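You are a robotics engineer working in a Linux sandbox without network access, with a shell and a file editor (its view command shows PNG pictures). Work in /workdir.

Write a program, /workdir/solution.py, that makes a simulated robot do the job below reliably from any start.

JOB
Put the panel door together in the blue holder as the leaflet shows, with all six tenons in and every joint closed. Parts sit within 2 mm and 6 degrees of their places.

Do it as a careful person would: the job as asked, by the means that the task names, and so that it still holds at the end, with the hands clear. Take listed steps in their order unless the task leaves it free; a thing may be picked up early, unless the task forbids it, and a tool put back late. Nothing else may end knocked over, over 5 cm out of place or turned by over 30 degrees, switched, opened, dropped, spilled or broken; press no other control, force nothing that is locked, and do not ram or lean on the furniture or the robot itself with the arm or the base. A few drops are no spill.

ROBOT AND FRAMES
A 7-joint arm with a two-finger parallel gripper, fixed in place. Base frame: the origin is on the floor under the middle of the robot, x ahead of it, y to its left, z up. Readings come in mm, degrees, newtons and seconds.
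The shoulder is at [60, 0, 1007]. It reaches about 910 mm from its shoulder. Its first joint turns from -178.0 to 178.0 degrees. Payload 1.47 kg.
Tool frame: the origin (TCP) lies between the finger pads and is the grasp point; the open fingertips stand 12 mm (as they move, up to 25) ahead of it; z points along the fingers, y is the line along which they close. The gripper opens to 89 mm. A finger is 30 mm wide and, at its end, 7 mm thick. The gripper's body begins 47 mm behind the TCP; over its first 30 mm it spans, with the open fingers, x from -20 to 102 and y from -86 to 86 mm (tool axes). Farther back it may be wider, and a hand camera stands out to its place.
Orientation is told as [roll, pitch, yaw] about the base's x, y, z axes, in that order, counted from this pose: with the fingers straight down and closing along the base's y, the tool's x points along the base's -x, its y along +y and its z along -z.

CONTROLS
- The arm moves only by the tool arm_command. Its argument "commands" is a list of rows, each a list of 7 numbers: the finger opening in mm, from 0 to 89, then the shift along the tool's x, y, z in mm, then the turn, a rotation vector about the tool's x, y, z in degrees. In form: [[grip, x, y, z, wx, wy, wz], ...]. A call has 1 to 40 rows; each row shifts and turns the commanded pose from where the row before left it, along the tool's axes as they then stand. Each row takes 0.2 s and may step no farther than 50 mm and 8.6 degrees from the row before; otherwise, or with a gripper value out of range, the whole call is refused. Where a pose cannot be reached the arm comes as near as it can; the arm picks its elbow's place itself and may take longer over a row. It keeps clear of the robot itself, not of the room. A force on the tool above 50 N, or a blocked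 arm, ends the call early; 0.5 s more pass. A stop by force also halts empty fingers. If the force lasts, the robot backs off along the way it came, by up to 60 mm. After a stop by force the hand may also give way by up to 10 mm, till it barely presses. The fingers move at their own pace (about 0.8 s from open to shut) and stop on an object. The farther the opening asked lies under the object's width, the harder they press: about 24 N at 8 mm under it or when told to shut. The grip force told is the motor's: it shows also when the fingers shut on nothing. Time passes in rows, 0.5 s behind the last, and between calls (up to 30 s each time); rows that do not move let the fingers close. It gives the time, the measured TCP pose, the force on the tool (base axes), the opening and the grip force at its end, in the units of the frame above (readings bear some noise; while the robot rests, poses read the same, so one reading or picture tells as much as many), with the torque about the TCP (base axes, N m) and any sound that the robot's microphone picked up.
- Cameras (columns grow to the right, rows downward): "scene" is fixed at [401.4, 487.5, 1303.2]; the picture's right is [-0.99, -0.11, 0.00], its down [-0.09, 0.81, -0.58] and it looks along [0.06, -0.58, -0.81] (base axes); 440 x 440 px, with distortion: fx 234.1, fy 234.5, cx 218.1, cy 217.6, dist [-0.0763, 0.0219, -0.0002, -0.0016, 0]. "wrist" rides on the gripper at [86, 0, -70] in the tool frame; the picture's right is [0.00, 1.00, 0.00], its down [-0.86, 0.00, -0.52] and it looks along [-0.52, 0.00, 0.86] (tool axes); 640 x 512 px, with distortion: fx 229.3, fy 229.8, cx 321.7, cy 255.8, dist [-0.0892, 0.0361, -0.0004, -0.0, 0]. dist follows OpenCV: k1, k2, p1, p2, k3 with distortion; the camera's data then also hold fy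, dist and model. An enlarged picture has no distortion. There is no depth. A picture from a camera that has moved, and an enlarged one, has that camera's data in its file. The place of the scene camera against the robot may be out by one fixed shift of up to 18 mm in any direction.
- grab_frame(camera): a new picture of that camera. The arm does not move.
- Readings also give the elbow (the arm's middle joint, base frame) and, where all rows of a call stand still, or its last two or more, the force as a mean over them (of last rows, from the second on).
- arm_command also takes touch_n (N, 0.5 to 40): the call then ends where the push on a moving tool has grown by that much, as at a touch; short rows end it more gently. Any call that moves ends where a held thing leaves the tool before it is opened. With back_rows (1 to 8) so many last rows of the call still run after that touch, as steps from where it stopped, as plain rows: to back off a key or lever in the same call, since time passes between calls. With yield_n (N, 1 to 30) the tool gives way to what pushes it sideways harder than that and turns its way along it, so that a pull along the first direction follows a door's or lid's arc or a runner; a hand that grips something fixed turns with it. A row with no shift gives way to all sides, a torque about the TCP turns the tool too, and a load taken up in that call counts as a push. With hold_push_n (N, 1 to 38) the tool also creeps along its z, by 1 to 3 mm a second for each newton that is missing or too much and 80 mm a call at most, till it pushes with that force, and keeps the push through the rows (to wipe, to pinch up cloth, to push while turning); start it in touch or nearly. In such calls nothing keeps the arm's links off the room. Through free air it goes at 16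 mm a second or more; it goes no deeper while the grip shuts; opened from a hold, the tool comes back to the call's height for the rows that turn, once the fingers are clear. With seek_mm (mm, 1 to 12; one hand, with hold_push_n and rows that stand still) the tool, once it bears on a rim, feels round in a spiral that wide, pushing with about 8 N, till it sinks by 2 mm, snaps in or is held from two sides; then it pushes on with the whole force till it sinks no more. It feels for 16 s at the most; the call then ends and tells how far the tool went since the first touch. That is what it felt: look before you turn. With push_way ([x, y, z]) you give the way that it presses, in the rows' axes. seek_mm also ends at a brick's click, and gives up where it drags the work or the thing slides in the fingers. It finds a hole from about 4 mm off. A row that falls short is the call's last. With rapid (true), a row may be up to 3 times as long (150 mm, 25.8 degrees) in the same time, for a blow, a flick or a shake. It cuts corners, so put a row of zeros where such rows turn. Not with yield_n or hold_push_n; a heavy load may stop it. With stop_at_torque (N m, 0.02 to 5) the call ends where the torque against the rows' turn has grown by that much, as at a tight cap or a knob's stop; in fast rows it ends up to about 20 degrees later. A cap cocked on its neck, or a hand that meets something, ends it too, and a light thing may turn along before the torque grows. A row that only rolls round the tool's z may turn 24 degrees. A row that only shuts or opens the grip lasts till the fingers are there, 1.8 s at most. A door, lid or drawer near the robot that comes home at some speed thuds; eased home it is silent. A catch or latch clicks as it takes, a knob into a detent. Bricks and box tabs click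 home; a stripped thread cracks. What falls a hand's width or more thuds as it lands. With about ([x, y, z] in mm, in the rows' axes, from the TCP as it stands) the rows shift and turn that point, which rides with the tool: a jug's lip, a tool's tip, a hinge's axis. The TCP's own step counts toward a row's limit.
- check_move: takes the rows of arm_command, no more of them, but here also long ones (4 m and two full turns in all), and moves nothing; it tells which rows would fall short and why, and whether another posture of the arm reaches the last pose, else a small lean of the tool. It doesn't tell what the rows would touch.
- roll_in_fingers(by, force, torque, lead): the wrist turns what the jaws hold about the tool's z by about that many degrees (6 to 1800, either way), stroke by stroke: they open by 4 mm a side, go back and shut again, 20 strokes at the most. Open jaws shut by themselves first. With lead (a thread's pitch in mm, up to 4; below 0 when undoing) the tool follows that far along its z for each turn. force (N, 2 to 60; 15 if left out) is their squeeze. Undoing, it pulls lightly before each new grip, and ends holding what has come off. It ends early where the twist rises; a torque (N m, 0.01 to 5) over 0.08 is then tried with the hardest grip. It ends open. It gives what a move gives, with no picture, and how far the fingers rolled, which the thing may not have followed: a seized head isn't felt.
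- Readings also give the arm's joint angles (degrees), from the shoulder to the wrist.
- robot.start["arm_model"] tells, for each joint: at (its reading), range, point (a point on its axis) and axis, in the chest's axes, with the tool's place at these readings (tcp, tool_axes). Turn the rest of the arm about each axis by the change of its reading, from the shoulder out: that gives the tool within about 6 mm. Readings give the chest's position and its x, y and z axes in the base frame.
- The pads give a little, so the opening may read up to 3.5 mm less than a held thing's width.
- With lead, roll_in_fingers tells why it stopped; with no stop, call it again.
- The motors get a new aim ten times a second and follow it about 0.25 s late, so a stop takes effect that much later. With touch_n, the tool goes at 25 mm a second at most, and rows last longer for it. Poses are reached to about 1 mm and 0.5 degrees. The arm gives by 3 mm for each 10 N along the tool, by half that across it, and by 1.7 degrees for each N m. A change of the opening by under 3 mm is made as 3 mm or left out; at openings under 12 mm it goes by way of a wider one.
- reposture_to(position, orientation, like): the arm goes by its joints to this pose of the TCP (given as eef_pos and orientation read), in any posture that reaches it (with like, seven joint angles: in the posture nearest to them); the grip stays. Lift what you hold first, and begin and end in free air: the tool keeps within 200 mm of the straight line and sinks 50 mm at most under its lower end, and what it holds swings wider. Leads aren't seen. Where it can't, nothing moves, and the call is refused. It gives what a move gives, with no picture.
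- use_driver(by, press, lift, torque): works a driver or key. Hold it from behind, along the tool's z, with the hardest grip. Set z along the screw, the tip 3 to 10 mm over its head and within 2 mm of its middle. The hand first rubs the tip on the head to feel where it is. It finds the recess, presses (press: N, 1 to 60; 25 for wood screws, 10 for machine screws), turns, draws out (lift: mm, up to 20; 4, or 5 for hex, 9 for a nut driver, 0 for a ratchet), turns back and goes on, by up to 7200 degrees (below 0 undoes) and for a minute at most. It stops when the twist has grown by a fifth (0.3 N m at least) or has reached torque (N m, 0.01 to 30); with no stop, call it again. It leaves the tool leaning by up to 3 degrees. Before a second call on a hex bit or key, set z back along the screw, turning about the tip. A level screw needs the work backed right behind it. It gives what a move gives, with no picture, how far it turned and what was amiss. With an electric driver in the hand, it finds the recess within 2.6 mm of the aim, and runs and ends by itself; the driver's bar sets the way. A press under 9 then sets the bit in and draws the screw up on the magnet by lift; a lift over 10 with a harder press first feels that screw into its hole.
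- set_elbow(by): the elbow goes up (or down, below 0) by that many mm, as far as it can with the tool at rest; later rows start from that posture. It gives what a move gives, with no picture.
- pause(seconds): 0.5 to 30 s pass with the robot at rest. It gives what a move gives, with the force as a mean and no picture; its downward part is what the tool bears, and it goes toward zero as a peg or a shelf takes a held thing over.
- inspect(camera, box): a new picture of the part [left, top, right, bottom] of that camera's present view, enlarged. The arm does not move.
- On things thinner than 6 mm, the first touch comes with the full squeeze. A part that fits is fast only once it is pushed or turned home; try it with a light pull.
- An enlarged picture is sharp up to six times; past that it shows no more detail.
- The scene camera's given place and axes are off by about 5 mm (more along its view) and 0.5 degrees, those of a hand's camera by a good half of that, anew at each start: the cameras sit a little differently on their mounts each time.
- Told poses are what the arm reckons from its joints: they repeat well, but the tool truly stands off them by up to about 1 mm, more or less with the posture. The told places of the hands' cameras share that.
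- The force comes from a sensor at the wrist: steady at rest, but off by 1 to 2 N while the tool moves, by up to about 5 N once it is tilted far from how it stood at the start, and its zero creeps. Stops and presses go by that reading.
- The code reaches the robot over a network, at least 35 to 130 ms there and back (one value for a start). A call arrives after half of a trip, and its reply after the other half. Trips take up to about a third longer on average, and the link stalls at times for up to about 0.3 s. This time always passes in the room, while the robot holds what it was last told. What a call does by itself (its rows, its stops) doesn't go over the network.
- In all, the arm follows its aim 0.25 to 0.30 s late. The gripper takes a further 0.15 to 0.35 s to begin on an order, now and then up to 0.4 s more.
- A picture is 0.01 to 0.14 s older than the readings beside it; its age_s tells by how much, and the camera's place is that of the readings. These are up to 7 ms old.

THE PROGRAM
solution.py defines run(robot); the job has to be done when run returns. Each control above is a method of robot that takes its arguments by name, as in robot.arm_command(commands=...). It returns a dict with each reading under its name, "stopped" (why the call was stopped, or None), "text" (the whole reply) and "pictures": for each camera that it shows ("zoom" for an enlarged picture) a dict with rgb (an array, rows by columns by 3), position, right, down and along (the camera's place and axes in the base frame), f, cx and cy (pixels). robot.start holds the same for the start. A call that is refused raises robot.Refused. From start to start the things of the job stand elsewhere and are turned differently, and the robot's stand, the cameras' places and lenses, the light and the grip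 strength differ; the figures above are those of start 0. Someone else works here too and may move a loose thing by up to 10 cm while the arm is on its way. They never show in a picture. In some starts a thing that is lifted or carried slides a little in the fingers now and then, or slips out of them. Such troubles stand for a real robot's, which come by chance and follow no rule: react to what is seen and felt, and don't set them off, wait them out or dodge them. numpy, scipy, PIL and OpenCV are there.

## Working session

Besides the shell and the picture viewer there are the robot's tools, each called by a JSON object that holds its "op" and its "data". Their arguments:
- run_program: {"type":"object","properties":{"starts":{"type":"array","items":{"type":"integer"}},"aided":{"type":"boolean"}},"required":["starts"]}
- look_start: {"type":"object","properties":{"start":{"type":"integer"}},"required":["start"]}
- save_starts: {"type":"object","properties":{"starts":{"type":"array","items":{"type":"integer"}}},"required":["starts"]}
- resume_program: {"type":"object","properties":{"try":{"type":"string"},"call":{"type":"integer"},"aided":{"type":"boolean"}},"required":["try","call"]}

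Start 0 reads:
clock: 0.0
eef_pos: [288.0, 414.5, 1020.5]
orientation: [0.0, 0.0, -0.1]
force: [0.0, 0.0, 0.0]
ft_torque: [0.0, 0.0, 0.0]
finger_gap: 88.8
grip_force: 0.0
joint angles: [59.1, -1.0, 2.1, 109.2, 0.0, 71.8, -118.8]
elbow: [83.0, 41.9, 1301.0]
chest position: [-0.1, 0.1, 1007.0]
chest axes: [[1.0, -0.0004, 0.0], [0.0004, 1.0, 0.0], [0.0, 0.0, 1.0]]
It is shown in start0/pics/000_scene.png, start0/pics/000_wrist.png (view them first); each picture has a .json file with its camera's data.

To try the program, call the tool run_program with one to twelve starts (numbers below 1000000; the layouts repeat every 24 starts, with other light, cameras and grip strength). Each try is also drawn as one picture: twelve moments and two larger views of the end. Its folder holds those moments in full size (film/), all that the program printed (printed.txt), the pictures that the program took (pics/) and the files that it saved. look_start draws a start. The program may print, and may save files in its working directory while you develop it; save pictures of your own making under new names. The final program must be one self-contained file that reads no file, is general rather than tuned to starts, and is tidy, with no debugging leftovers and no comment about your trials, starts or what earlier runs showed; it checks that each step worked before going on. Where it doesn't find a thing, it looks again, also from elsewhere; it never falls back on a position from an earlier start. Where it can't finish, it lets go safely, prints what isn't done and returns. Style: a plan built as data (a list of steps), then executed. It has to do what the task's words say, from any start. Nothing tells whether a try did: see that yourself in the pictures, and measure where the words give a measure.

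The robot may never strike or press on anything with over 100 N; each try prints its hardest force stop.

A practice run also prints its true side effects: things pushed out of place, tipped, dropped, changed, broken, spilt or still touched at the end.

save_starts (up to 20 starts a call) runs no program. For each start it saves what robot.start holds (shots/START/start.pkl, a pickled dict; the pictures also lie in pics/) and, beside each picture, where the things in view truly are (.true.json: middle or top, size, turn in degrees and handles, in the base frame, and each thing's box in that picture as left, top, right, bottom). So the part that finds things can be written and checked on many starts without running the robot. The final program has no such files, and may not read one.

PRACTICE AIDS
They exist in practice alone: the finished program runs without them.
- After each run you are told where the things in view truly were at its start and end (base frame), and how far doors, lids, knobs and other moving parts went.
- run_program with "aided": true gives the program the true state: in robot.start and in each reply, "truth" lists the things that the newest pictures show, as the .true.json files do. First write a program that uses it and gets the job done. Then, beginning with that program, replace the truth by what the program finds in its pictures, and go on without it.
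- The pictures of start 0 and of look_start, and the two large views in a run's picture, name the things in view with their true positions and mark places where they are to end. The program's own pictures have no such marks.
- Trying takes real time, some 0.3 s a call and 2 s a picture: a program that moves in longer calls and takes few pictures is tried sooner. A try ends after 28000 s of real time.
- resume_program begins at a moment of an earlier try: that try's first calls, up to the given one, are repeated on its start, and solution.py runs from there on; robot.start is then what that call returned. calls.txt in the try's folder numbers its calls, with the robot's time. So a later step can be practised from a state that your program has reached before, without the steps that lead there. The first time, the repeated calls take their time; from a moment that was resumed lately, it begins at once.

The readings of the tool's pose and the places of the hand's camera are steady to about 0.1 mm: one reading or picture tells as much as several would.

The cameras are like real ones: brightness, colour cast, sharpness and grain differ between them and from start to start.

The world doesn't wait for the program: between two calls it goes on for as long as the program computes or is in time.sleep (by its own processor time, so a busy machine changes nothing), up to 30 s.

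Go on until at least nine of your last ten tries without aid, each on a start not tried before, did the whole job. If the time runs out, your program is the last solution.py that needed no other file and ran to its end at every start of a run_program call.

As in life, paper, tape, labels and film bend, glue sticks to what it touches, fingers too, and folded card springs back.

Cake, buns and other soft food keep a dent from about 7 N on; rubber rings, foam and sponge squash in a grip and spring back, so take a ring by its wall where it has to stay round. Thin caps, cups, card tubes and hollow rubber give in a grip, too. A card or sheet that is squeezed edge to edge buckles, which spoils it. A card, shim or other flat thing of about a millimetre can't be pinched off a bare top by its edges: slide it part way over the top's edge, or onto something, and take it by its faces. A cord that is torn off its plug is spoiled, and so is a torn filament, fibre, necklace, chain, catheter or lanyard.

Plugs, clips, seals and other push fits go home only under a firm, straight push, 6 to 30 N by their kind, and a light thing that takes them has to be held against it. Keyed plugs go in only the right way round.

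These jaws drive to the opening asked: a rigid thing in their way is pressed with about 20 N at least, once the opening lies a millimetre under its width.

```bash
cd /workdir; ls -laR . | head -50; cat start0/pics/*.json; nproc; free -g; python3 -c "import cv2, scipy, numpy; print(cv2.__version__, scipy.__version__, numpy.__version__)"
```

```text
.:
total 16
drwxr-xr-x  4 agent agent 4096 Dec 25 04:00 .
drwxr-xr-x 22 root  root  4096 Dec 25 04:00 ..
drwxr-xr-x  2 agent agent 4096 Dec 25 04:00 pics
drwxr-xr-x  3 agent agent 4096 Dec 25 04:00 start0

./pics:
total 8
drwxr-xr-x 2 agent agent 4096 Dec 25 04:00 .
drwxr-xr-x 4 agent agent 4096 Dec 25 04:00 ..

./start0:
total 12
drwxr-xr-x 3 agent agent 4096 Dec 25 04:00 .
drwxr-xr-x 4 agent agent 4096 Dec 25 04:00 ..
drwxr-xr-x 2 agent agent 4096 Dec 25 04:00 pics

./start0/pics:
total 740
drwxr-xr-x 2 agent agent   4096 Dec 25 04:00 .
drwxr-xr-x 3 agent agent   4096 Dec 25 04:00 ..
-rw-r--r-- 1 agent agent    275 Jan  1  1970 000_scene.json
-rw-r--r-- 1 agent agent 305349 Jan  1  1970 000_scene.png
-rw-r--r-- 1 agent agent    270 Jan  1  1970 000_wrist.json
-rw-r--r-- 1 agent agent 430404 Jan  1  1970 000_wrist.png
{"position": [401.4, 487.5, 1303.2], "right": [-0.994, -0.1092, 0.0], "down": [-0.0886, 0.8064, -0.5846], "along": [0.0638, -0.5812, -0.8113], "f": 234.1, "cx": 218.1, "cy": 217.6, "fy": 234.5, "dist": [-0.0763, 0.0219, -0.0002, -0.0016, 0], "model": "radial", "age_s": 0.04}{"position": [201.4, 414.2, 1091.6], "right": [0.0002, 1.0, 0.0002], "down": [0.8565, -0.0003, 0.5162], "along": [0.5162, 0.0001, -0.8565], "f": 229.3, "cx": 321.7, "cy": 255.8, "fy": 229.8, "dist": [-0.0892, 0.0361, -0.0004, -0.0, 0], "model": "radial", "age_s": 0.049}2
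               total        used        free      shared  buff/cache   available
Mem:               3           0           3           0           0           3
Swap:              0           0           0
4.12.0 1.16.1 2.3.5
```

View /workdir/start0/pics/000_scene.png

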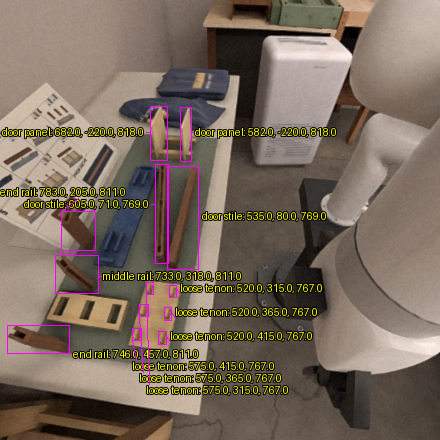

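View /workdir/start0/pics/000_wrist.png

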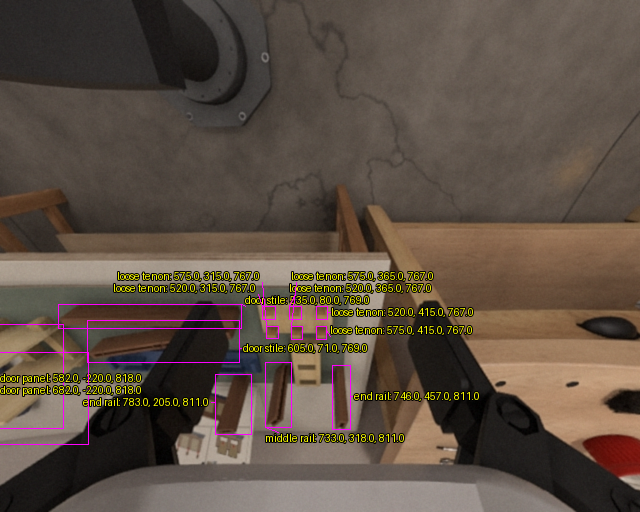

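{"op": "save_starts", "data": {"starts": [0,1,2,3,4,5,6,7,8,9,10,11]}}

```text
shots/0: start.pkl, pics/000_scene.true.json, pics/000_wrist.true.json
shots/1: start.pkl, pics/000_scene.true.json, pics/000_wrist.true.json
shots/2: start.pkl, pics/000_scene.true.json, pics/000_wrist.true.json
shots/3: start.pkl, pics/000_scene.true.json, pics/000_wrist.true.json
shots/4: start.pkl, pics/000_scene.true.json, pics/000_wrist.true.json
shots/5: start.pkl, pics/000_scene.true.json, pics/000_wrist.true.json
shots/6: start.pkl, pics/000_scene.true.json, pics/000_wrist.true.json
shots/7: start.pkl, pics/000_scene.true.json, pics/000_wrist.true.json
shots/8: start.pkl, pics/000_scene.true.json, pics/000_wrist.true.json
shots/9: start.pkl, pics/000_scene.true.json, pics/000_wrist.true.json
shots/10: start.pkl, pics/000_scene.true.json, pics/000_wrist.true.json
shots/11: start.pkl, pics/000_scene.true.json, pics/000_wrist.true.json
```

{"op": "look_start", "data": {"start": 1}}

```text
clock: 0.0
eef_pos: [388.6, 11.8, 1059.9]
orientation: [-0.1, 0.1, -0.1]
force: [0.0, 0.0, 0.0]
ft_torque: [0.0, 0.0, 0.0]
finger_gap: 88.8
grip_force: 0.1
joint angles: [76.6, -54.0, -46.5, 125.9, -36.2, 96.2, -139.5]
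elbow: [46.9, -219.0, 1208.9]
chest position: [0.0, -0.1, 1006.9]
chest axes: [[1.0, -0.0004, 0.0], [0.0004, 1.0, 0.0], [0.0, 0.0, 1.0]]
pictures: runs/002_start1/pics/000_scene.png, runs/002_start1/pics/000_wrist.png
```

View /workdir/runs/002_start1/pics/000_scene.png

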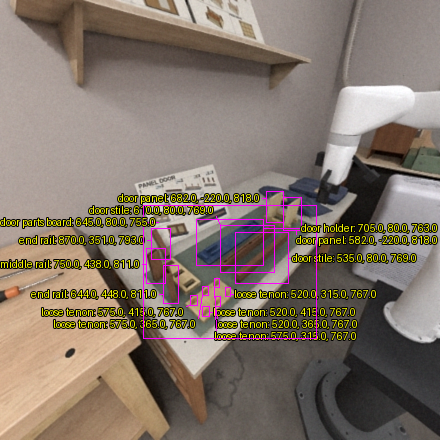

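View /workdir/runs/002_start1/pics/000_wrist.png

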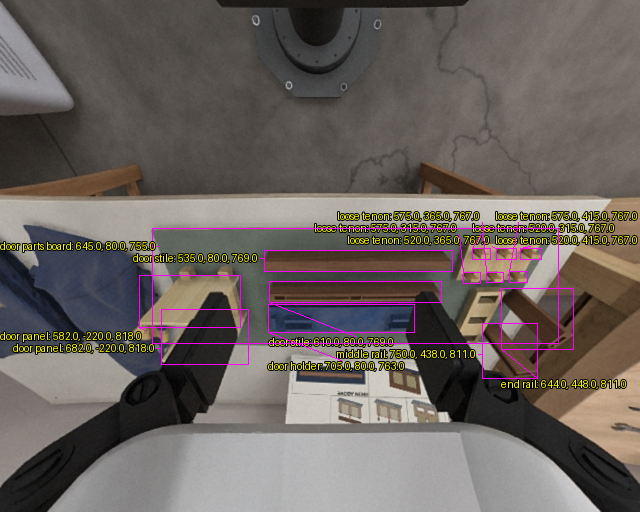

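```bash
cd /workdir; cat shots/0/pics/000_scene.true.json; echo; python3 -c "
import pickle
d=pickle.load(open('shots/0/start.pkl','rb'))
for k,v in d.items():
    if k=='pictures':
        for c,p in v.items():
            print(c,{a:(b if a!='rgb' else b.shape) for a,b in p.items()})
    else: print(k,v)
"
```

```text
{"time_s": 0.0, "things": [{"name": "door stile", "centre": [605.0, 71.0, 769.0], "size": [340.0, 20.0, 40.0], "yaw": 103.0, "tilt": 0, "foot_top_z": [749.0, 789.0], "box": [155, 164, 168, 263]}, {"name": "door stile", "centre": [535.0, 80.0, 769.0], "size": [340.0, 20.0, 40.0], "yaw": -90.0, "tilt": 180, "foot_top_z": [749.0, 789.0], "box": [167, 166, 198, 269]}, {"name": "end rail", "centre": [783.0, 205.0, 811.0], "size": [40.0, 20.0, 125.0], "yaw": -77.0, "tilt": 0, "foot_top_z": [749.0, 874.0], "box": [61, 211, 95, 250]}, {"name": "middle rail", "centre": [733.0, 318.0, 811.0], "size": [40.0, 20.0, 125.0], "yaw": -34.0, "tilt": 0, "foot_top_z": [749.0, 874.0], "box": [55, 255, 98, 293]}, {"name": "end rail", "centre": [746.0, 457.0, 811.0], "size": [40.0, 20.0, 125.0], "yaw": -11.0, "tilt": 0, "foot_top_z": [749.0, 874.0], "box": [7, 325, 69, 353]}, {"name": "loose tenon", "centre": [520.0, 415.0, 767.0], "size": [20.0, 8.0, 36.0], "yaw": -90.0, "tilt": 0, "foot_top_z": [749.0, 785.0], "box": [158, 331, 166, 344]}, {"name": "loose tenon", "centre": [520.0, 365.0, 767.0], "size": [20.0, 8.0, 36.0], "yaw": -90.0, "tilt": 0, "foot_top_z": [749.0, 785.0], "box": [164, 307, 171, 320]}, {"name": "loose tenon", "centre": [520.0, 315.0, 767.0], "size": [20.0, 8.0, 36.0], "yaw": -90.0, "tilt": 0, "foot_top_z": [749.0, 785.0], "box": [169, 285, 176, 297]}, {"name": "loose tenon", "centre": [575.0, 415.0, 767.0], "size": [20.0, 8.0, 36.0], "yaw": -90.0, "tilt":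 0, "foot_top_z": [749.0, 785.0], "box": [132, 328, 141, 340]}, {"name": "loose tenon", "centre": [575.0, 365.0, 767.0], "size": [20.0, 8.0, 36.0], "yaw": -90.0, "tilt": 0, "foot_top_z": [749.0, 785.0], "box": [139, 304, 148, 316]}, {"name": "loose tenon", "centre": [575.0, 315.0, 767.0], "size": [20.0, 8.0, 36.0], "yaw": -90.0, "tilt": 0, "foot_top_z": [749.0, 785.0], "box": [146, 282, 153, 294]}, {"name": "door panel", "centre": [582.0, -220.0, 818.0], "size": [122.0, 6.0, 138.0], "yaw": -90.0, "tilt": 2, "foot_top_z": [749.0, 887.0], "box": [180, 107, 191, 161]}, {"name": "door panel", "centre": [682.0, -220.0, 818.0], "size": [122.0, 6.0, 138.0], "yaw": -90.0, "tilt": 2, "foot_top_z": [749.0, 887.0], "box": [150, 106, 167, 160]}]}
stopped None
text clock: 0.0
eef_pos: [288.0, 414.5, 1020.5]
orientation: [0.0, 0.0, -0.1]
force: [0.0, 0.0, 0.0]
ft_torque: [0.0, 0.0, 0.0]
finger_gap: 88.8
grip_force: 0.0
joint angles: [59.1, -1.0, 2.1, 109.2, 0.0, 71.8, -118.8]
elbow: [83.0, 41.9, 1301.0]
chest position: [-0.1, 0.1, 1007.0]
chest axes: [[1.0, -0.0004, 0.0], [0.0004, 1.0, 0.0], [0.0, 0.0, 1.0]]
clock 0.0
eef_pos [288.0, 414.5, 1020.5]
orientation [0.0, 0.0, -0.1]
force [0.0, 0.0, 0.0]
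ft_torque [0.0, 0.0, 0.0]
finger_gap 88.8
grip_force 0.0
joint angles [59.1, -1.0, 2.1, 109.2, 0.0, 71.8, -118.8]
elbow [83.0, 41.9, 1301.0]
chest position [-0.1, 0.1, 1007.0]
chest axes [[1.0, -0.0004, 0.0], [0.0004, 1.0, 0.0], [0.0, 0.0, 1.0]]
scene {'position': array([ 401.4,  487.5, 1303.2]), 'right': array([-0.994 , -0.1092,  0.    ]), 'down': array([-0.0886,  0.8064, -0.5846]), 'along': array([ 0.0638, -0.5812, -0.8113]), 'f': 234.1, 'cx': 218.1, 'cy': 217.6, 'fy': 234.5, 'dist': array([-0.0763,  0.0219, -0.0002, -0.0016,  0.    ]), 'model': 'radial', 'age_s': 0.04, 'rgb': (440, 440, 3)}
wrist {'position': array([ 201.4,  414.2, 1091.6]), 'right': array([2.e-04, 1.e+00, 2.e-04]), 'down': array([ 8.565e-01, -3.000e-04,  5.162e-01]), 'along': array([ 5.162e-01,  1.000e-04, -8.565e-01]), 'f': 229.3, 'cx': 321.7, 'cy': 255.8, 'fy': 229.8, 'dist': array([-0.0892,  0.0361, -0.0004, -0.    ,  0.    ]), 'model': 'radial', 'age_s': 0.049, 'rgb': (512, 640, 3)}
arm_model {'at': [59.12, -0.97, 2.06, 109.21, 0.04, 71.77, -118.81], 'range': [[-175.0, 175.0], [-116.0, 118.0], [-175.0, 175.0], [-3.0, 181.0], [-175.0, 175.0], [-95.0, 178.0], [-175.0, 175.0]], 'point': [[60.0, 0.0, 0.0], [60.0, 0.0, 0.0], [57.5, -4.2, 293.0], [82.8, 41.7, 293.8], [251.3, 348.0, 260.2], [251.3, 348.0, 260.2], [288.0, 414.5, 163.2]], 'axis': [[0.0, 0.0, 1.0], [-0.8582, 0.5133, 0.0], [-0.0087, -0.0145, 0.9999], [-0.8761, 0.4821, -0.0006], [0.4581, 0.832, -0.313], [-0.876, 0.4823, 0.0], [-0.0001, -0.0002, -1.0]], 'slides': [False, False, False, False, False, False, False], 'tcp': [287.9, 414.5, 13.4], 'tool_axes': [[-1.0, 0.0005, 0.0001], [0.0005, 1.0, -0.0002], [-0.0001, -0.0002, -1.0]]}
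```

{"op": "save_starts", "data": {"starts": [12,13,14,15,16,17,18,19,20,21,22,23]}}

```text
shots/12: start.pkl, pics/000_scene.true.json, pics/000_wrist.true.json
shots/13: start.pkl, pics/000_scene.true.json, pics/000_wrist.true.json
shots/14: start.pkl, pics/000_scene.true.json, pics/000_wrist.true.json
shots/15: start.pkl, pics/000_scene.true.json, pics/000_wrist.true.json
shots/16: start.pkl, pics/000_scene.true.json, pics/000_wrist.true.json
shots/17: start.pkl, pics/000_scene.true.json, pics/000_wrist.true.json
shots/18: start.pkl, pics/000_scene.true.json, pics/000_wrist.true.json
shots/19: start.pkl, pics/000_scene.true.json, pics/000_wrist.true.json
shots/20: start.pkl, pics/000_scene.true.json, pics/000_wrist.true.json
shots/21: start.pkl, pics/000_scene.true.json, pics/000_wrist.true.json
shots/22: start.pkl, pics/000_scene.true.json, pics/000_wrist.true.json
shots/23: start.pkl, pics/000_scene.true.json, pics/000_wrist.true.json
```

```bash
cd /workdir; cat > summ.py <<'E'
import json,pickle,sys
for s in range(24):
    d=pickle.load(open(f'shots/{s}/start.pkl','rb'))
    print('=== start',s,d['eef_pos'],d['orientation'],d['joint angles'],'chest',d['chest position'],'scene',d['scene']['position'], d['wrist']['rgb'].shape, d['wrist']['f'], d['scene']['rgb'].shape)
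    seen={}
    for c in ('scene','wrist'):
        for t in json.load(open(f'shots/{s}/pics/000_{c}.true.json'))['things']:
            seen[(t['name'],tuple(t['centre']))]=t
    for k in sorted(seen):
        t=seen[k]
        print('   ',t['name'],t['centre'],t['size'],t['yaw'],t['tilt'],{a:b for a,b in t.items() if a not in('name','centre','size','yaw','tilt','box','foot_top_z')})
E
python3 summ.py
```

```text
Traceback (most recent call last):
  File "/workdir/summ.py", line 4, in <module>
    print('=== start',s,d['eef_pos'],d['orientation'],d['joint angles'],'chest',d['chest position'],'scene',d['scene']['position'], d['wrist']['rgb'].shape, d['wrist']['f'], d['scene']['rgb'].shape)
                                                                                                            ~^^^^^^^^^
KeyError: 'scene'
```

```bash
cd /workdir; sed -i "s/d\['scene'\]/d['pictures']['scene']/g; s/d\['wrist'\]/d['pictures']['wrist']/g" summ.py; python3 summ.py > summ.txt; grep === summ.txt; head -120 summ.txt | grep -v ===
```

```text
=== start 0 [288.0, 414.5, 1020.5] [0.0, 0.0, -0.1] [59.1, -1.0, 2.1, 109.2, 0.0, 71.8, -118.8] chest [-0.1, 0.1, 1007.0] scene [ 401.4  487.5 1303.2] (512, 640, 3) 229.3 (440, 440, 3)
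=== start 1 [388.6, 11.8, 1059.9] [-0.1, 0.1, -0.1] [76.6, -54.0, -46.5, 125.9, -36.2, 96.2, -139.5] chest [0.0, -0.1, 1006.9] scene [ 232.9  636.9 1309.4] (512, 640, 3) 229.3 (440, 440, 3)
=== start 2 [462.5, -25.5, 994.4] [0.0, 0.0, 0.0] [82.3, 62.4, -116.4, 121.9, 52.8, 95.2, 132.0] chest [-0.0, -0.0, 1006.9] scene [ 227.7  634.5 1307.8] (512, 640, 3) 229.3 (440, 440, 3)
=== start 3 [488.0, -217.0, 994.4] [0.0, 0.0, 0.0] [-19.9, 1.0, -7.1, 111.2, 0.2, 67.8, 153.0] chest [-0.1, 0.1, 1007.1] scene [  64.3  640.9 1307.4] (512, 640, 3) 229.3 (440, 440, 3)
    door panel [582.0, -220.0, 818.0] [122.0, 6.0, 138.0] -90.0 2 {}
    door panel [682.0, -220.0, 818.0] [122.0, 6.0, 138.0] -90.0 2 {}
    door stile [535.0, 80.0, 769.0] [340.0, 20.0, 40.0] -90.0 180 {}
    door stile [605.0, 71.0, 769.0] [340.0, 20.0, 40.0] 103.0 0 {}
    end rail [746.0, 457.0, 811.0] [40.0, 20.0, 125.0] -11.0 0 {}
    end rail [783.0, 205.0, 811.0] [40.0, 20.0, 125.0] -77.0 0 {}
    loose tenon [520.0, 315.0, 767.0] [20.0, 8.0, 36.0] -90.0 0 {}
    loose tenon [520.0, 365.0, 767.0] [20.0, 8.0, 36.0] -90.0 0 {}
    loose tenon [520.0, 415.0, 767.0] [20.0, 8.0, 36.0] -90.0 0 {}
    loose tenon [575.0, 315.0, 767.0] [20.0, 8.0, 36.0] -90.0 0 {}
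    loose tenon [575.0, 365.0, 767.0] [20.0, 8.0, 36.0] -90.0 0 {}
    loose tenon [575.0, 415.0, 767.0] [20.0, 8.0, 36.0] -90.0 0 {}
    middle rail [733.0, 318.0, 811.0] [40.0, 20.0, 125.0] -34.0 0 {}
    door holder [705.0, 80.0, 763.0] [370.0, 80.0, 28.0] -90.0 0 {}
    door panel [582.0, -220.0, 818.0] [122.0, 6.0, 138.0] -90.0 2 {}
    door panel [682.0, -220.0, 818.0] [122.0, 6.0, 138.0] -90.0 2 {}
    door parts board [645.0, 80.0, 755.0] [780.0, 330.0, 31.0] -90.0 0 {}
    door stile [535.0, 80.0, 769.0] [340.0, 20.0, 40.0] -90.0 180 {}
    door stile [610.0, 80.0, 769.0] [340.0, 20.0, 40.0] -90.0 0 {}
    end rail [644.0, 448.0, 811.0] [40.0, 20.0, 125.0] -19.0 0 {}
    end rail [870.0, 351.0, 793.0] [40.0, 20.0, 125.0] -5.0 54 {}
    loose tenon [520.0, 315.0, 767.0] [20.0, 8.0, 36.0] -90.0 0 {}
    loose tenon [520.0, 365.0, 767.0] [20.0, 8.0, 36.0] -90.0 0 {}
    loose tenon [520.0, 415.0, 767.0] [20.0, 8.0, 36.0] -90.0 0 {}
    loose tenon [575.0, 315.0, 767.0] [20.0, 8.0, 36.0] -90.0 0 {}
    loose tenon [575.0, 365.0, 767.0] [20.0, 8.0, 36.0] -90.0 0 {}
    loose tenon [575.0, 415.0, 767.0] [20.0, 8.0, 36.0] -90.0 0 {}
    middle rail [750.0, 438.0, 811.0] [40.0, 20.0, 125.0] -78.0 0 {}
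    door holder [555.0, -20.0, 763.0] [370.0, 80.0, 28.0] -90.0 0 {}
    door leaflet [793.0, 71.0, 873.0] [420.0, 193.0, 265.0] -90.0 0 {}
    door panel [432.0, -320.0, 818.0] [122.0, 6.0, 138.0] -90.0 2 {}
    door panel [532.0, -320.0, 818.0] [122.0, 6.0, 138.0] -90.0 2 {}
    door parts board [495.0, -20.0, 755.0] [780.0, 330.0, 31.0] -90.0 0 {}
    door stile [385.0, -20.0, 769.0] [340.0, 20.0, 40.0] -90.0 180 {}
    door stile [440.0, -65.0, 769.0] [340.0, 20.0, 40.0] -90.0 0 {}
    end rail [531.0, 336.0, 811.0] [40.0, 20.0, 125.0] -112.0 0 {}
    end rail [638.0, 6.0, 811.0] [40.0, 20.0, 125.0] 88.0 0 {}
    loose tenon [370.0, 215.0, 767.0] [20.0, 8.0, 36.0] -90.0 0 {}
    loose tenon [370.0, 265.0, 767.0] [20.0, 8.0, 36.0] -90.0 0 {}
    loose tenon [370.0, 315.0, 767.0] [20.0, 8.0, 36.0] -90.0 0 {}
    loose tenon [425.0, 215.0, 767.0] [20.0, 8.0, 36.0] -90.0 0 {}
    loose tenon [425.0, 265.0, 767.0] [20.0, 8.0, 36.0] -90.0 0 {}
    loose tenon [425.0, 315.0, 767.0] [20.0, 8.0, 36.0] -90.0 0 {}
    middle rail [645.0, 218.0, 811.0] [40.0, 20.0, 125.0] 13.0 0 {}Traceback (most recent call last):
  File "/workdir/summ.py", line 11, in <module>
    print('   ',t['name'],t['centre'],t['size'],t['yaw'],t['tilt'],{a:b for a,b in t.items() if a not in('name','centre','size','yaw','tilt','box','foot_top_z')})
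                                      ~^^^^^^^^
KeyError: 'size'
```

```bash
cd /workdir; cat > summ.py <<'E'
import json,pickle,sys
for s in range(24):
    d=pickle.load(open(f'shots/{s}/start.pkl','rb'))
    print('=== start',s,d['eef_pos'],d['orientation'],'chest',d['chest position'],'scene',d['pictures']['scene']['position'], d['pictures']['wrist']['f'], d['pictures']['scene']['f'])
    seen={}
    for c in ('scene','wrist'):
        for t in json.load(open(f'shots/{s}/pics/000_{c}.true.json'))['things']:
            seen[(t['name'],tuple(t.get('centre',t.get('top',[0]))))]=t
    ten=[]
    for k in sorted(seen):
        t=seen[k]
        if 'size' not in t: print('   ??',t); continue
        if t['name']=='loose tenon': ten.append((int(t['centre'][0]),int(t['centre'][1]),int(t['centre'][2]),int(t['yaw']))); continue
        print('  ',t['name'].replace('door ',''),[int(v) for v in t['centre']],int(t['yaw']),t['tilt'],end=';')
    print('\n    tenons',ten)
E
python3 summ.py > summ.txt; cat summ.txt
```

```text
=== start 0 [288.0, 414.5, 1020.5] [0.0, 0.0, -0.1] chest [-0.1, 0.1, 1007.0] scene [ 401.4  487.5 1303.2] 229.3 234.1
   panel [582, -220, 818] -90 2;   panel [682, -220, 818] -90 2;   stile [535, 80, 769] -90 180;   stile [605, 71, 769] 103 0;   end rail [746, 457, 811] -11 0;   end rail [783, 205, 811] -77 0;   middle rail [733, 318, 811] -34 0;
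    tenons [(520, 315, 767, -90), (520, 365, 767, -90), (520, 415, 767, -90), (575, 315, 767, -90), (575, 365, 767, -90), (575, 415, 767, -90)]
=== start 1 [388.6, 11.8, 1059.9] [-0.1, 0.1, -0.1] chest [0.0, -0.1, 1006.9] scene [ 232.9  636.9 1309.4] 229.3 198.7
   holder [705, 80, 763] -90 0;   panel [582, -220, 818] -90 2;   panel [682, -220, 818] -90 2;   parts board [645, 80, 755] -90 0;   stile [535, 80, 769] -90 180;   stile [610, 80, 769] -90 0;   end rail [644, 448, 811] -19 0;   end rail [870, 351, 793] -5 54;   middle rail [750, 438, 811] -78 0;
    tenons [(520, 315, 767, -90), (520, 365, 767, -90), (520, 415, 767, -90), (575, 315, 767, -90), (575, 365, 767, -90), (575, 415, 767, -90)]
=== start 2 [462.5, -25.5, 994.4] [0.0, 0.0, 0.0] chest [-0.0, -0.0, 1006.9] scene [ 227.7  634.5 1307.8] 229.3 186.5
   holder [555, -20, 763] -90 0;   leaflet [793, 71, 873] -90 0;   panel [432, -320, 818] -90 2;   panel [532, -320, 818] -90 2;   parts board [495, -20, 755] -90 0;   stile [385, -20, 769] -90 180;   stile [440, -65, 769] -90 0;   end rail [531, 336, 811] -112 0;   end rail [638, 6, 811] 88 0;   middle rail [645, 218, 811] 13 0;
    tenons [(370, 215, 767, -90), (370, 265, 767, -90), (370, 315, 767, -90), (425, 215, 767, -90), (425, 265, 767, -90), (425, 315, 767, -90)]
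=== start 3 [488.0, -217.0, 994.4] [0.0, 0.0, 0.0] chest [-0.1, 0.1, 1007.1] scene [  64.3  640.9 1307.4] 229.3 215.6
   ?? {'name': 'blue t-shirt', 'centre': [612.0, -532.0, 758.0], 'corners': [[818.0, -558.0, 761.0], [844.0, -507.0, 750.0], [443.0, -417.0, 748.0], [368.0, -592.0, 748.0]], 'top_z': 796.0, 'own_corners': [[462.0, -647.0, 742.0], [545.0, -521.0, 765.0], [495.0, -594.0, 746.0], [374.0, -567.0, 747.0]], 'lies_open': 0.25, 'neck': [476.0, -404.0, 742.0], 'box': [-40, 66, 207, 363]}
   holder [605, 30, 763] -90 0;   panel [482, -270, 818] -90 2;   panel [583, -270, 818] -90 2;   parts board [545, 30, 755] -90 0;   stile [435, 30, 769] -90 180;   stile [510, 30, 769] -90 0;   end rail [561, 450, 802] 127 0;   end rail [670, 417, 811] 75 0;   middle rail [724, 386, 802] -87 0;
    tenons [(420, 265, 767, -90), (420, 315, 767, -90), (420, 365, 767, -90), (475, 265, 767, -90), (475, 315, 767, -90), (475, 365, 767, -90)]
=== start 4 [266.4, 420.2, 1003.3] [0.2, 0.0, 0.1] chest [-0.0, -0.0, 1007.1] scene [ 399.9  489.8 1301.7] 229.3 219.2
   holder [555, 180, 763] -90 0;   panel [432, -120, 818] -90 2;   panel [532, -120, 818] -90 2;   parts board [495, 180, 755] -90 0;   stile [385, 180, 769] -90 180;   stile [467, 220, 769] -96 0;   end rail [338, 372, 811] 19 0;   end rail [530, 401, 811] 65 0;   middle rail [639, 432, 811] -15 0;
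    tenons [(370, 415, 767, -90), (370, 465, 767, -90), (370, 515, 767, -90), (425, 415, 767, -90), (425, 465, 767, -90), (425, 515, 767, -90)]
=== start 5 [408.0, 338.3, 1000.2] [0.0, 0.0, -0.1] chest [0.0, -0.0, 1007.2] scene [  61.   639.4 1305.6] 229.3 237.8
   holder [605, 80, 763] -90 0;   panel [482, -220, 818] -90 2;   panel [582, -220, 818] -90 2;   parts board [545, 80, 755] -90 0;   stile [435, 80, 769] -90 180;   stile [510, 80, 769] -90 0;   end rail [550, 325, 811] -175 0;   end rail [699, 316, 811] -175 0;   middle rail [797, 430, 750] 104 90;
    tenons [(420, 315, 767, -90), (420, 365, 767, -90), (420, 415, 767, -90), (475, 315, 767, -90), (475, 365, 767, -90), (475, 415, 767, -90)]
=== start 6 [369.8, 126.6, 1052.9] [-0.1, 0.0, -0.1] chest [0.1, 0.1, 1007.1] scene [  63.8 -639.4 1468.1] 229.3 211.2
   holder [655, 30, 763] -90 0;   panel [532, -270, 818] -90 2;   panel [632, -270, 818] -90 2;   parts board [595, 30, 755] -90 0;   stile [485, 30, 769] -90 180;   stile [560, 30, 769] -90 0;   end rail [482, 457, 802] -116 0;   end rail [832, 313, 750] 90 90;   middle rail [756, 380, 811] 98 0;
    tenons [(470, 265, 767, -90), (470, 315, 767, -90), (470, 365, 767, -90), (525, 265, 767, -90), (525, 315, 767, -90), (525, 365, 767, -90)]
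=== start 7 [369.5, 98.4, 1079.2] [0.0, 0.0, -0.1] chest [0.2, -0.0, 1007.1] scene [ 402.3 -485.9 1464.6] 229.3 238.4
   holder [655, 80, 763] -90 0;   panel [532, -220, 818] -90 2;   panel [632, -220, 818] -90 2;   parts board [595, 80, 755] -90 0;   stile [485, 80, 769] -90 180;   stile [560, 80, 769] -90 0;   end rail [425, 498, 802] 64 0;   end rail [850, 340, 750] 77 90;   middle rail [712, 298, 811] 10 0;
    tenons [(470, 315, 767, -90), (470, 365, 767, -90), (470, 415, 767, -90), (525, 315, 767, -90), (525, 365, 767, -90), (525, 415, 767, -90)]
=== start 8 [335.5, 139.0, 1020.9] [0.0, -0.2, -0.3] chest [-0.1, -0.0, 1006.9] scene [ 405.1  488.8 1303.1] 229.3 227.1
   panel [582, -220, 818] -90 2;   panel [682, -220, 818] -90 2;   parts board [645, 80, 755] -90 0;   stile [535, 80, 769] -90 180;   stile [610, 80, 769] -90 0;   end rail [738, 437, 811] 13 0;   end rail [787, 130, 811] -148 0;   middle rail [752, 318, 811] 58 0;
    tenons [(520, 315, 767, -90), (520, 365, 767, -90), (520, 415, 767, -90), (575, 315, 767, -90), (575, 365, 767, -90), (575, 415, 767, -90)]
=== start 9 [477.9, -29.8, 1090.2] [0.0, 0.0, -0.1] chest [-0.2, 0.0, 1007.1] scene [  62.6  491.3 1465.6] 229.3 246.4
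   holder [655, -20, 763] -90 0;   panel [532, -320, 818] -90 2;   panel [632, -320, 818] -90 2;   parts board [595, -20, 755] -90 0;   stile [485, -20, 769] -90 180;   stile [560, -20, 769] -90 0;   end rail [590, 201, 811] -123 0;   end rail [744, 333, 811] 78 0;   middle rail [687, 360, 811] 161 0;
    tenons [(470, 215, 767, -90), (470, 265, 767, -90), (470, 315, 767, -90), (525, 215, 767, -90), (525, 265, 767, -90), (525, 315, 767, -90)]
=== start 10 [502.2, -181.4, 986.7] [0.0, 0.0, -0.1] chest [0.1, 0.1, 1007.0] scene [  62.6  639.  1307.1] 229.3 212.6
   ?? {'name': 'blue t-shirt', 'centre': [562.0, -432.0, 758.0], 'corners': [[768.0, -459.0, 761.0], [793.0, -407.0, 750.0], [393.0, -317.0, 748.0], [318.0, -492.0, 748.0]], 'top_z': 796.0, 'own_corners': [[412.0, -547.0, 742.0], [495.0, -421.0, 765.0], [445.0, -494.0, 746.0], [324.0, -467.0, 747.0]], 'lies_open': 0.25, 'neck': [426.0, -305.0, 742.0], 'box': [-49, -41, 234, 343]}
   holder [555, 130, 763] -90 0;   panel [432, -170, 818] -90 2;   panel [532, -170, 818] -90 2;   parts board [495, 130, 755] -90 0;   stile [385, 130, 769] -90 180;   stile [460, 130, 769] -90 0;   end rail [468, 357, 811] 112 0;   end rail [630, 476, 811] 7 0;   middle rail [601, 368, 811] -136 0;
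    tenons [(370, 365, 767, -90), (370, 415, 767, -90), (370, 465, 767, -90), (425, 365, 767, -90), (425, 415, 767, -90), (425, 465, 767, -90)]
=== start 11 [470.3, 252.8, 1022.3] [0.0, 0.0, 0.0] chest [-0.0, -0.1, 1006.9] scene [  62.7  640.4 1306.2] 229.3 196.1
   holder [655, 130, 763] -90 0;   panel [532, -170, 818] -90 2;   panel [633, -170, 818] -90 2;   parts board [595, 130, 755] -90 0;   stile [485, 130, 769] -90 180;   stile [560, 130, 769] -90 0;   end rail [445, 317, 811] 116 0;   end rail [645, 354, 811] 53 0;   middle rail [646, 492, 811] -133 0;
    tenons [(470, 365, 767, -90), (470, 415, 767, -90), (470, 465, 767, -90), (525, 365, 767, -90), (525, 415, 767, -90), (525, 465, 767, -90)]
=== start 12 [387.5, 116.9, 1088.9] [0.0, 0.0, 0.0] chest [0.1, 0.1, 1006.9] scene [  65.2 -489.5 1309.8] 229.3 207.0
   holder [605, 30, 763] -90 0;   panel [482, -270, 818] -90 2;   panel [582, -270, 818] -90 2;   parts board [545, 30, 755] -90 0;   stile [435, 30, 769] -90 180;   stile [510, 30, 769] -90 0;   end rail [518, 383, 811] 99 0;   end rail [614, 410, 811] -164 0;   middle rail [635, 270, 811] -174 0;
    tenons [(420, 265, 767, -90), (420, 315, 767, -90), (420, 365, 767, -90), (475, 265, 767, -90), (475, 315, 767, -90), (475, 365, 767, -90)]
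=== start 13 [375.6, 112.2, 1051.7] [0.1, 0.0, -0.2] chest [0.0, -0.1, 1007.0] scene [  62.7  492.3 1305.2] 229.3 208.5
   holder [555, 130, 763] -90 0;   panel [432, -170, 818] -90 2;   panel [532, -170, 818] -90 2;   parts board [495, 130, 755] -90 0;   stile [385, 130, 769] -90 180;   stile [460, 130, 769] -90 0;   end rail [435, 557, 802] -142 0;   end rail [613, 356, 811] 27 0;   middle rail [545, 501, 811] 24 0;
    tenons [(370, 365, 767, -90), (370, 415, 767, -90), (370, 465, 767, -90), (425, 365, 767, -90), (425, 415, 767, -90), (425, 465, 767, -90)]
=== start 14 [396.2, 273.8, 1085.1] [0.1, -0.1, -0.1] chest [0.0, -0.0, 1006.9] scene [  62.7  639.1 1307.2] 229.3 226.9
   panel [532, -270, 818] -90 2;   panel [632, -270, 818] -90 2;   parts board [595, 30, 755] -90 0;   stile [485, 30, 769] -90 180;   stile [560, 30, 769] -90 0;   end rail [640, 266, 811] -176 0;   end rail [729, 119, 811] -145 0;   middle rail [648, 399, 811] 4 0;
    tenons [(470, 265, 767, -90), (470, 315, 767, -90), (470, 365, 767, -90), (525, 265, 767, -90), (525, 315, 767, -90), (525, 365, 767, -90)]
=== start 15 [440.6, 302.0, 1031.5] [0.0, 0.0, 0.0] chest [0.0, 0.1, 1006.8] scene [  64.1 -638.6 1309.1] 229.3 206.9
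   holder [555, -20, 763] -90 0;   panel [432, -320, 818] -90 2;   panel [533, -320, 818] -90 2;   parts board [495, -20, 755] -90 0;   stile [385, -20, 769] -90 180;   stile [460, -20, 769] -90 0;   end rail [455, 396, 802] 2 0;   end rail [684, 251, 802] 99 0;   middle rail [589, 213, 811] 148 0;
    tenons [(370, 215, 767, -90), (370, 265, 767, -90), (370, 315, 767, -90), (425, 215, 767, -90), (425, 265, 767, -90), (425, 315, 767, -90)]
=== start 16 [255.2, 414.9, 1031.1] [0.0, 0.0, -0.1] chest [0.1, -0.2, 1006.9] scene [ 395.1 -486.6 1464.6] 229.3 207.3
   panel [432, -170, 818] -90 2;   panel [532, -170, 818] -90 2;   stile [385, 130, 769] -90 180;   stile [460, 130, 769] -90 0;   end rail [331, 348, 811] -136 0;   end rail [686, 465, 802] 74 0;   middle rail [601, 495, 811] -77 0;
    tenons [(370, 365, 767, -90), (370, 415, 767, -90), (370, 465, 767, -90), (425, 365, 767, -90), (425, 415, 767, -90), (425, 465, 767, -90)]
=== start 17 [418.4, 25.3, 1025.4] [0.0, 0.0, -0.1] chest [-0.0, -0.1, 1006.9] scene [  61.1 -637.6 1467. ] 229.3 184.7
   holder [655, -20, 763] -90 0;   panel [532, -320, 818] -90 2;   panel [632, -320, 818] -90 2;   parts board [595, -20, 755] -90 0;   stile [485, -20, 769] -90 180;   stile [560, -20, 769] -90 0;   end rail [626, 204, 811] 0 0;   end rail [724, 402, 802] -22 0;   middle rail [735, 202, 811] -152 0;
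    tenons [(470, 215, 767, -90), (470, 265, 767, -90), (470, 315, 767, -90), (525, 215, 767, -90), (525, 265, 767, -90), (525, 315, 767, -90)]
=== start 18 [353.1, 152.8, 1031.3] [-0.1, 0.0, 0.0] chest [-0.2, -0.0, 1007.1] scene [  62.  -639.4 1306.3] 229.3 202.7
   holder [655, -20, 763] -90 0;   panel [532, -320, 818] -90 2;   panel [632, -320, 818] -90 2;   parts board [595, -20, 755] -90 0;   stile [485, -20, 769] -90 180;   stile [560, -20, 769] -90 0;   end rail [733, 70, 811] -56 0;   end rail [846, 339, 760] -169 90;   middle rail [751, 214, 811] -178 0;
    tenons [(470, 215, 767, -90), (470, 265, 767, -90), (470, 315, 767, -90), (525, 215, 767, -90), (525, 265, 767, -90), (525, 315, 767, -90)]
=== start 19 [395.1, 184.7, 1023.2] [0.0, 0.0, 0.0] chest [-0.1, -0.1, 1007.0] scene [  54.1 -636.4 1464.5] 229.3 180.6
   holder [605, 80, 763] -90 0;   panel [482, -220, 818] -90 2;   panel [582, -220, 818] -90 2;   parts board [545, 80, 755] -90 0;   stile [435, 80, 769] -90 180;   stile [510, 80, 769] -90 0;   end rail [652, 435, 811] 107 0;   end rail [682, 223, 811] -42 0;   middle rail [736, 441, 802] 107 0;
    tenons [(420, 315, 767, -90), (420, 365, 767, -90), (420, 415, 767, -90), (475, 315, 767, -90), (475, 365, 767, -90), (475, 415, 767, -90)]
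=== start 20 [449.4, 288.3, 1037.5] [0.0, 0.0, 0.0] chest [0.0, 0.2, 1007.1] scene [  62.4  637.  1308.8] 229.3 210.6
   holder [605, 30, 763] -90 0;   panel [482, -270, 818] -90 2;   panel [583, -270, 818] -90 2;   parts board [545, 30, 755] -90 0;   stile [435, 30, 769] -90 180;   stile [519, -24, 769] 98 0;   end rail [561, 262, 811] 16 0;   end rail [631, 266, 811] 116 0;   middle rail [793, 413, 760] -179 90;
    tenons [(420, 265, 767, -90), (420, 315, 767, -90), (420, 365, 767, -90), (475, 265, 767, -90), (475, 315, 767, -90), (475, 365, 767, -90)]
=== start 21 [459.3, -58.5, 995.7] [0.0, 0.0, 0.0] chest [0.1, 0.1, 1006.9] scene [  59.8  635.8 1307.9] 229.3 214.1
   holder [555, 130, 763] -90 0;   panel [432, -170, 818] -90 2;   panel [532, -170, 818] -90 2;   parts board [495, 130, 755] -90 0;   stile [385, 130, 769] -90 180;   stile [436, 102, 769] 88 0;   end rail [473, 365, 811] 141 0;   end rail [634, 344, 811] -11 0;   middle rail [620, 480, 811] -21 0;
    tenons [(370, 365, 767, -90), (370, 415, 767, -90), (370, 465, 767, -90), (425, 365, 767, -90), (425, 415, 767, -90), (425, 465, 767, -90)]
=== start 22 [232.7, 451.5, 1063.8] [0.0, 0.0, -0.1] chest [-0.1, 0.2, 1006.8] scene [ 404.7 -485.7 1465.4] 229.3 214.6
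   panel [432, -220, 818] -90 2;   panel [532, -220, 818] -90 2;   stile [385, 80, 769] -90 180;   stile [460, 80, 769] -90 0;   end rail [474, 445, 811] 37 0;   end rail [637, 321, 811] 116 0;   middle rail [644, 259, 811] -121 0;
    tenons [(370, 315, 767, -90), (370, 365, 767, -90), (370, 415, 767, -90), (425, 315, 767, -90), (425, 365, 767, -90), (425, 415, 767, -90)]
=== start 23 [250.6, 259.9, 1062.4] [0.0, 0.0, 0.0] chest [0.0, -0.1, 1007.0] scene [ 229.6  491.5 1303.5] 229.3 233.0
   panel [482, -120, 818] -90 2;   panel [582, -120, 818] -90 2;   parts board [545, 180, 755] -90 0;   stile [435, 180, 769] -90 180;   stile [510, 180, 769] -90 0;   end rail [585, 535, 811] 43 0;   end rail [695, 235, 811] 69 0;   middle rail [667, 549, 811] -90 0;
    tenons [(420, 415, 767, -90), (420, 465, 767, -90), (420, 515, 767, -90), (475, 415, 767, -90), (475, 465, 767, -90), (475, 515, 767, -90)]
```

```bash
mkdir -p /workdir/dev; cd /workdir; cat > dev/base0.py <<'E'
import numpy as np, time, pickle
from scipy.spatial.transform import Rotation as Rot
R0 = np.diag([-1.0, 1.0, -1.0])
def ori2R(o):
    return Rot.from_euler('xyz', o, degrees=True).as_matrix() @ R0
class Arm:
    def __init__(s, robot):
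        s.r = robot; s.last = robot.start
        s.p = np.array(s.last['eef_pos'], float); s.R = ori2R(s.last['orientation']); s.g = 89
    def rows(s, p, R, g, step=45, turn=8):
        n = int(max(1, np.ceil(np.linalg.norm(p-s.p)/step), np.ceil(np.degrees(Rot.from_matrix(s.R.T@R).magnitude())/turn)))
        rv = Rot.from_matrix(s.R.T@R).as_rotvec()/n
        out=[]; Rc=s.R.copy()
        for i in range(n):
            out.append([float(g), *map(float,Rc.T@(p-s.p)/n), *map(float,np.degrees(rv))]); Rc=Rc@Rot.from_rotvec(rv).as_matrix()
        return out
    def go(s, p, o=None, g=None, step=45, **kw):
        p=np.array(p,float); R = s.R if o is None else (ori2R(o) if np.ndim(o)==1 else o)
        if g is not None: s.g=g
        rows=s.rows(p,R,s.g,step)
        t=time.time()
        for i in range(0,len(rows),40):
            s.last=s.r.arm_command(commands=rows[i:i+40],**kw)
        s.p,s.R=p,R
        l=s.last
        print('go',p,'->',l['eef_pos'],l['orientation'],'F',l['force'],'gap',l['finger_gap'],l['stopped'],'t',l['clock'],round(time.time()-t,2), l['joint angles'])
        return l
E
cat dev/base0.py > solution.py; cat >> solution.py <<'E'
def run(robot):
    a=Arm(robot)
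    print(robot.start['truth'])
    l=a.go([480,71,1050],[0,-35,0])
    print(l.keys(), l['text'], l['pictures'].keys())
    t=time.time()
    g=robot.grab_frame(camera='wrist'); print(g['text'], time.time()-t)
    l=a.go([560,71,1000],[0,-30,0])
    robot.grab_frame(camera='wrist')
    g=robot.inspect(camera='wrist',box=[160,60,480,316]); print(g['text'], {k:(v if k!='rgb' else v.shape) for k,v in g['pictures']['zoom'].items()})
    l=a.go([480,0,1000],[0,20,0])
    robot.grab_frame(camera='wrist')
    l=a.go([480,250,1000],[0,20,0])
    robot.grab_frame(camera='wrist')
    l=a.go([480,-300,1000],[0,20,0])
    robot.grab_frame(camera='wrist')
E
```

```text
(no output)
```

{"op": "run_program", "data": {"starts": [2], "aided": true}}

```text
start 2: the program ran to its end; ended at 12 s after 11 calls; force stops 0; side effects: none; picture: runs/004_start2/film.png
truly, at the start (base frame, mm): door stile middle [440.0, -65.0, 769.0], turned -90.0 degrees; door stile middle [385.0, -20.0, 769.0], turned -90.0 degrees; end rail middle [638.0, 6.0, 811.0], turned 88.0 degrees; middle rail middle [645.0, 218.0, 811.0], turned 13.0 degrees; end rail middle [531.0, 336.0, 811.0], turned -112.0 degrees; loose tenon middle [370.0, 315.0, 767.0], turned -90.0 degrees; loose tenon middle [370.0, 265.0, 767.0], turned -90.0 degrees; loose tenon middle [370.0, 215.0, 767.0], turned -90.0 degrees; loose tenon middle [425.0, 315.0, 767.0], turned -90.0 degrees; loose tenon middle [425.0, 265.0, 767.0], turned -90.0 degrees; loose tenon middle [425.0, 215.0, 767.0], turned -90.0 degrees; door panel middle [432.0, -320.0, 818.0], turned -90.0 degrees; door panel middle [532.0, -320.0, 818.0], turned -90.0 degrees; door parts board middle [495.0, -20.0, 755.0], turned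 -90.0 degrees; door holder middle [555.0, -20.0, 763.0], turned -90.0 degrees; door leaflet middle [793.0, 71.0, 873.0], turned -90.0 degrees
truly, at the end (base frame, mm): door stile middle [440.0, -65.0, 769.0], turned -90.0 degrees; door stile middle [385.0, -20.0, 769.0], turned -90.0 degrees; end rail middle [638.0, 6.0, 811.0], turned 88.0 degrees; middle rail middle [645.0, 218.0, 811.0], turned 13.0 degrees; end rail middle [531.0, 336.0, 811.0], turned -112.0 degrees; loose tenon middle [370.0, 315.0, 767.0], turned -90.0 degrees; loose tenon middle [370.0, 265.0, 767.0], turned -90.0 degrees; loose tenon middle [370.0, 215.0, 767.0], turned -90.0 degrees; loose tenon middle [425.0, 315.0, 767.0], turned -90.0 degrees; loose tenon middle [425.0, 265.0, 767.0], turned -90.0 degrees; loose tenon middle [425.0, 215.0, 767.0], turned -90.0 degrees; door panel middle [432.0, -320.0, 818.0], turned -90.0 degrees; door panel middle [532.0, -320.0, 818.0], turned -90.0 degrees; blue t-shirt middle [562.0, -582.0, 758.0], its own corners (two of the hem, then the upper outer ends) [[412.0, -697.0, 742.0], [495.0, -571.0, 765.0], [445.0, -644.0, 746.0], [324.0, -617.0, 747.0]], the middle of its top edge [426.0, -455.0, 742.0], 25% lying open; door holder middle [555.0, -20.0, 763.0], turned -90.0 degrees; door parts board middle [495.0, -20.0, 755.0], turned -90.0 degrees
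, 785.0]}, {'name': 'door panel', 'centre': [432.0, -320.0, 818.0], 'size': [122.0, 6.0, 138.0], 'yaw': -90.0, 'tilt': 2, 'foot_top_z': [749.0, 887.0]}, {'name': 'door panel', 'centre': [532.0, -320.0, 818.0], 'size': [122.0, 6.0, 138.0], 'yaw': -90.0, 'tilt': 2, 'foot_top_z': [749.0, 887.0]}, {'name': 'door parts board', 'centre': [495.0, -20.0, 755.0], 'size': [780.0, 330.0, 31.0], 'yaw': -90.0, 'tilt': 0, 'foot_top_z': [740.0, 771.0]}, {'name': 'door holder', 'centre': [555.0, -20.0, 763.0], 'size': [370.0, 80.0, 28.0], 'yaw': -90.0, 'tilt': 0, 'foot_top_z': [749.0, 777.0]}, {'name': 'door leaflet', 'centre': [793.0, 71.0, 873.0], 'size': [420.0, 193.0, 265.0], 'yaw': -90.0, 'tilt': 0, 'foot_top_z': [740.0, 1005.0]}]
go [ 480.   71. 1050.] -> [479.4, 70.7, 1049.9] [0.1, -35.2, -0.2] F [0.5, -0.2, 0.2] gap 88.8 None t 1.6 0.99 [107.2, 82.7, -128.5, 141.4, 77.1, 79.9, 139.3]
dict_keys(['stopped', 'text', 'clock', 'eef_pos', 'orientation', 'force', 'ft_torque', 'finger_gap', 'grip_force', 'joint angles', 'elbow', "joints allow a turn about the tool's z of", 'chest position', 'chest axes', 'truth', 'pictures']) clock: 1.6
eef_pos: [479.4, 70.7, 1049.9]
orientation: [0.1, -35.2, -0.2]
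force: [0.5, -0.2, 0.2]
ft_torque: [0.02, 0.07, 0.02]
finger_gap: 88.8
grip_force: 0.1
joint angles: [107.2, 82.7, -128.5, 141.4, 77.1, 79.9, 139.3]
elbow: [14.0, 286.1, 1077.1]
joints allow a turn about the tool's z of: [30.0, -100.0]
chest position: [-0.0, -0.0, 1006.9]
chest axes: [[1.0, 0.0, 0.0], [0.0, 1.0, 0.0], [0.0, 0.0, 1.0]] dict_keys([])
taken 0.9015898704528809
go [ 560.   71. 1000.] -> [560.4, 71.7, 999.5] [0.2, -29.9, -0.1] F [0.2, 0.1, 0.3] gap 88.8 None t 3.0 0.55 [94.2, 75.9, -113.9, 129.1, 83.1, 75.8, 139.1]
1.89 times; it has an f, cx and cy of its own {'position': array([ 451.8,   71.5, 1017.7]), 'right': array([0.0017, 1.    , 0.0031]), 'down': array([ 0.4823, -0.0035,  0.876 ]), 'along': array([ 0.876 ,  0.    , -0.4823]), 'f': 433.8, 'cx': 323.3, 'cy': 391.8, 'age_s': 0.025, 'rgb': (512, 640, 3)}
go [ 480.    0. 1000.] -> [479.8, 0.5, 1000.1] [0.1, 19.8, -0.1] F [0.1, 0.1, -0.2] gap 88.8 None t 5.3 0.97 [66.4, 58.8, -103.3, 98.3, 44.2, 112.4, 139.1]
go [ 480.  250. 1000.] -> [480.6, 250.4, 999.8] [0.0, 20.0, 0.1] F [0.1, 0.3, -0.1] gap 88.8 None t 8.0 1.1 [78.7, 62.8, -99.9, 81.6, 60.4, 122.3, 170.4]
go [ 480. -300. 1000.] -> [480.7, -300.0, 999.4] [0.2, 20.0, 0.2] F [0.4, 0.5, -0.4] gap 88.8 None t 11.4 1.56 [18.4, 56.5, -88.3, 77.3, 39.0, 105.3, 116.4]
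```

```bash
cd /workdir; ls runs/004_start2 runs/004_start2/pics; cat runs/004_start2/calls.txt | cut -c1-200
```

```text
runs/004_start2:
calls.txt
film
film.png
pics
printed.txt
solution.py

runs/004_start2/pics:
000_scene.json
000_scene.png
000_wrist.json
000_wrist.png
002_wrist.json
002_wrist.png
004_wrist.json
004_wrist.png
005_zoom.json
005_zoom.png
008_wrist.json
008_wrist.png
010_wrist.json
010_wrist.png
013_wrist.json
013_wrist.png
1 1.6 s arm_command
2 1.7 s grab_frame
3 3.0 s arm_command
4 3.1 s grab_frame
5 3.2 s inspect
6 5.3 s arm_command
7 5.3 s grab_frame
8 8.0 s arm_command
9 8.1 s grab_frame
10 11.4 s arm_command
11 11.5 s grab_frame
```

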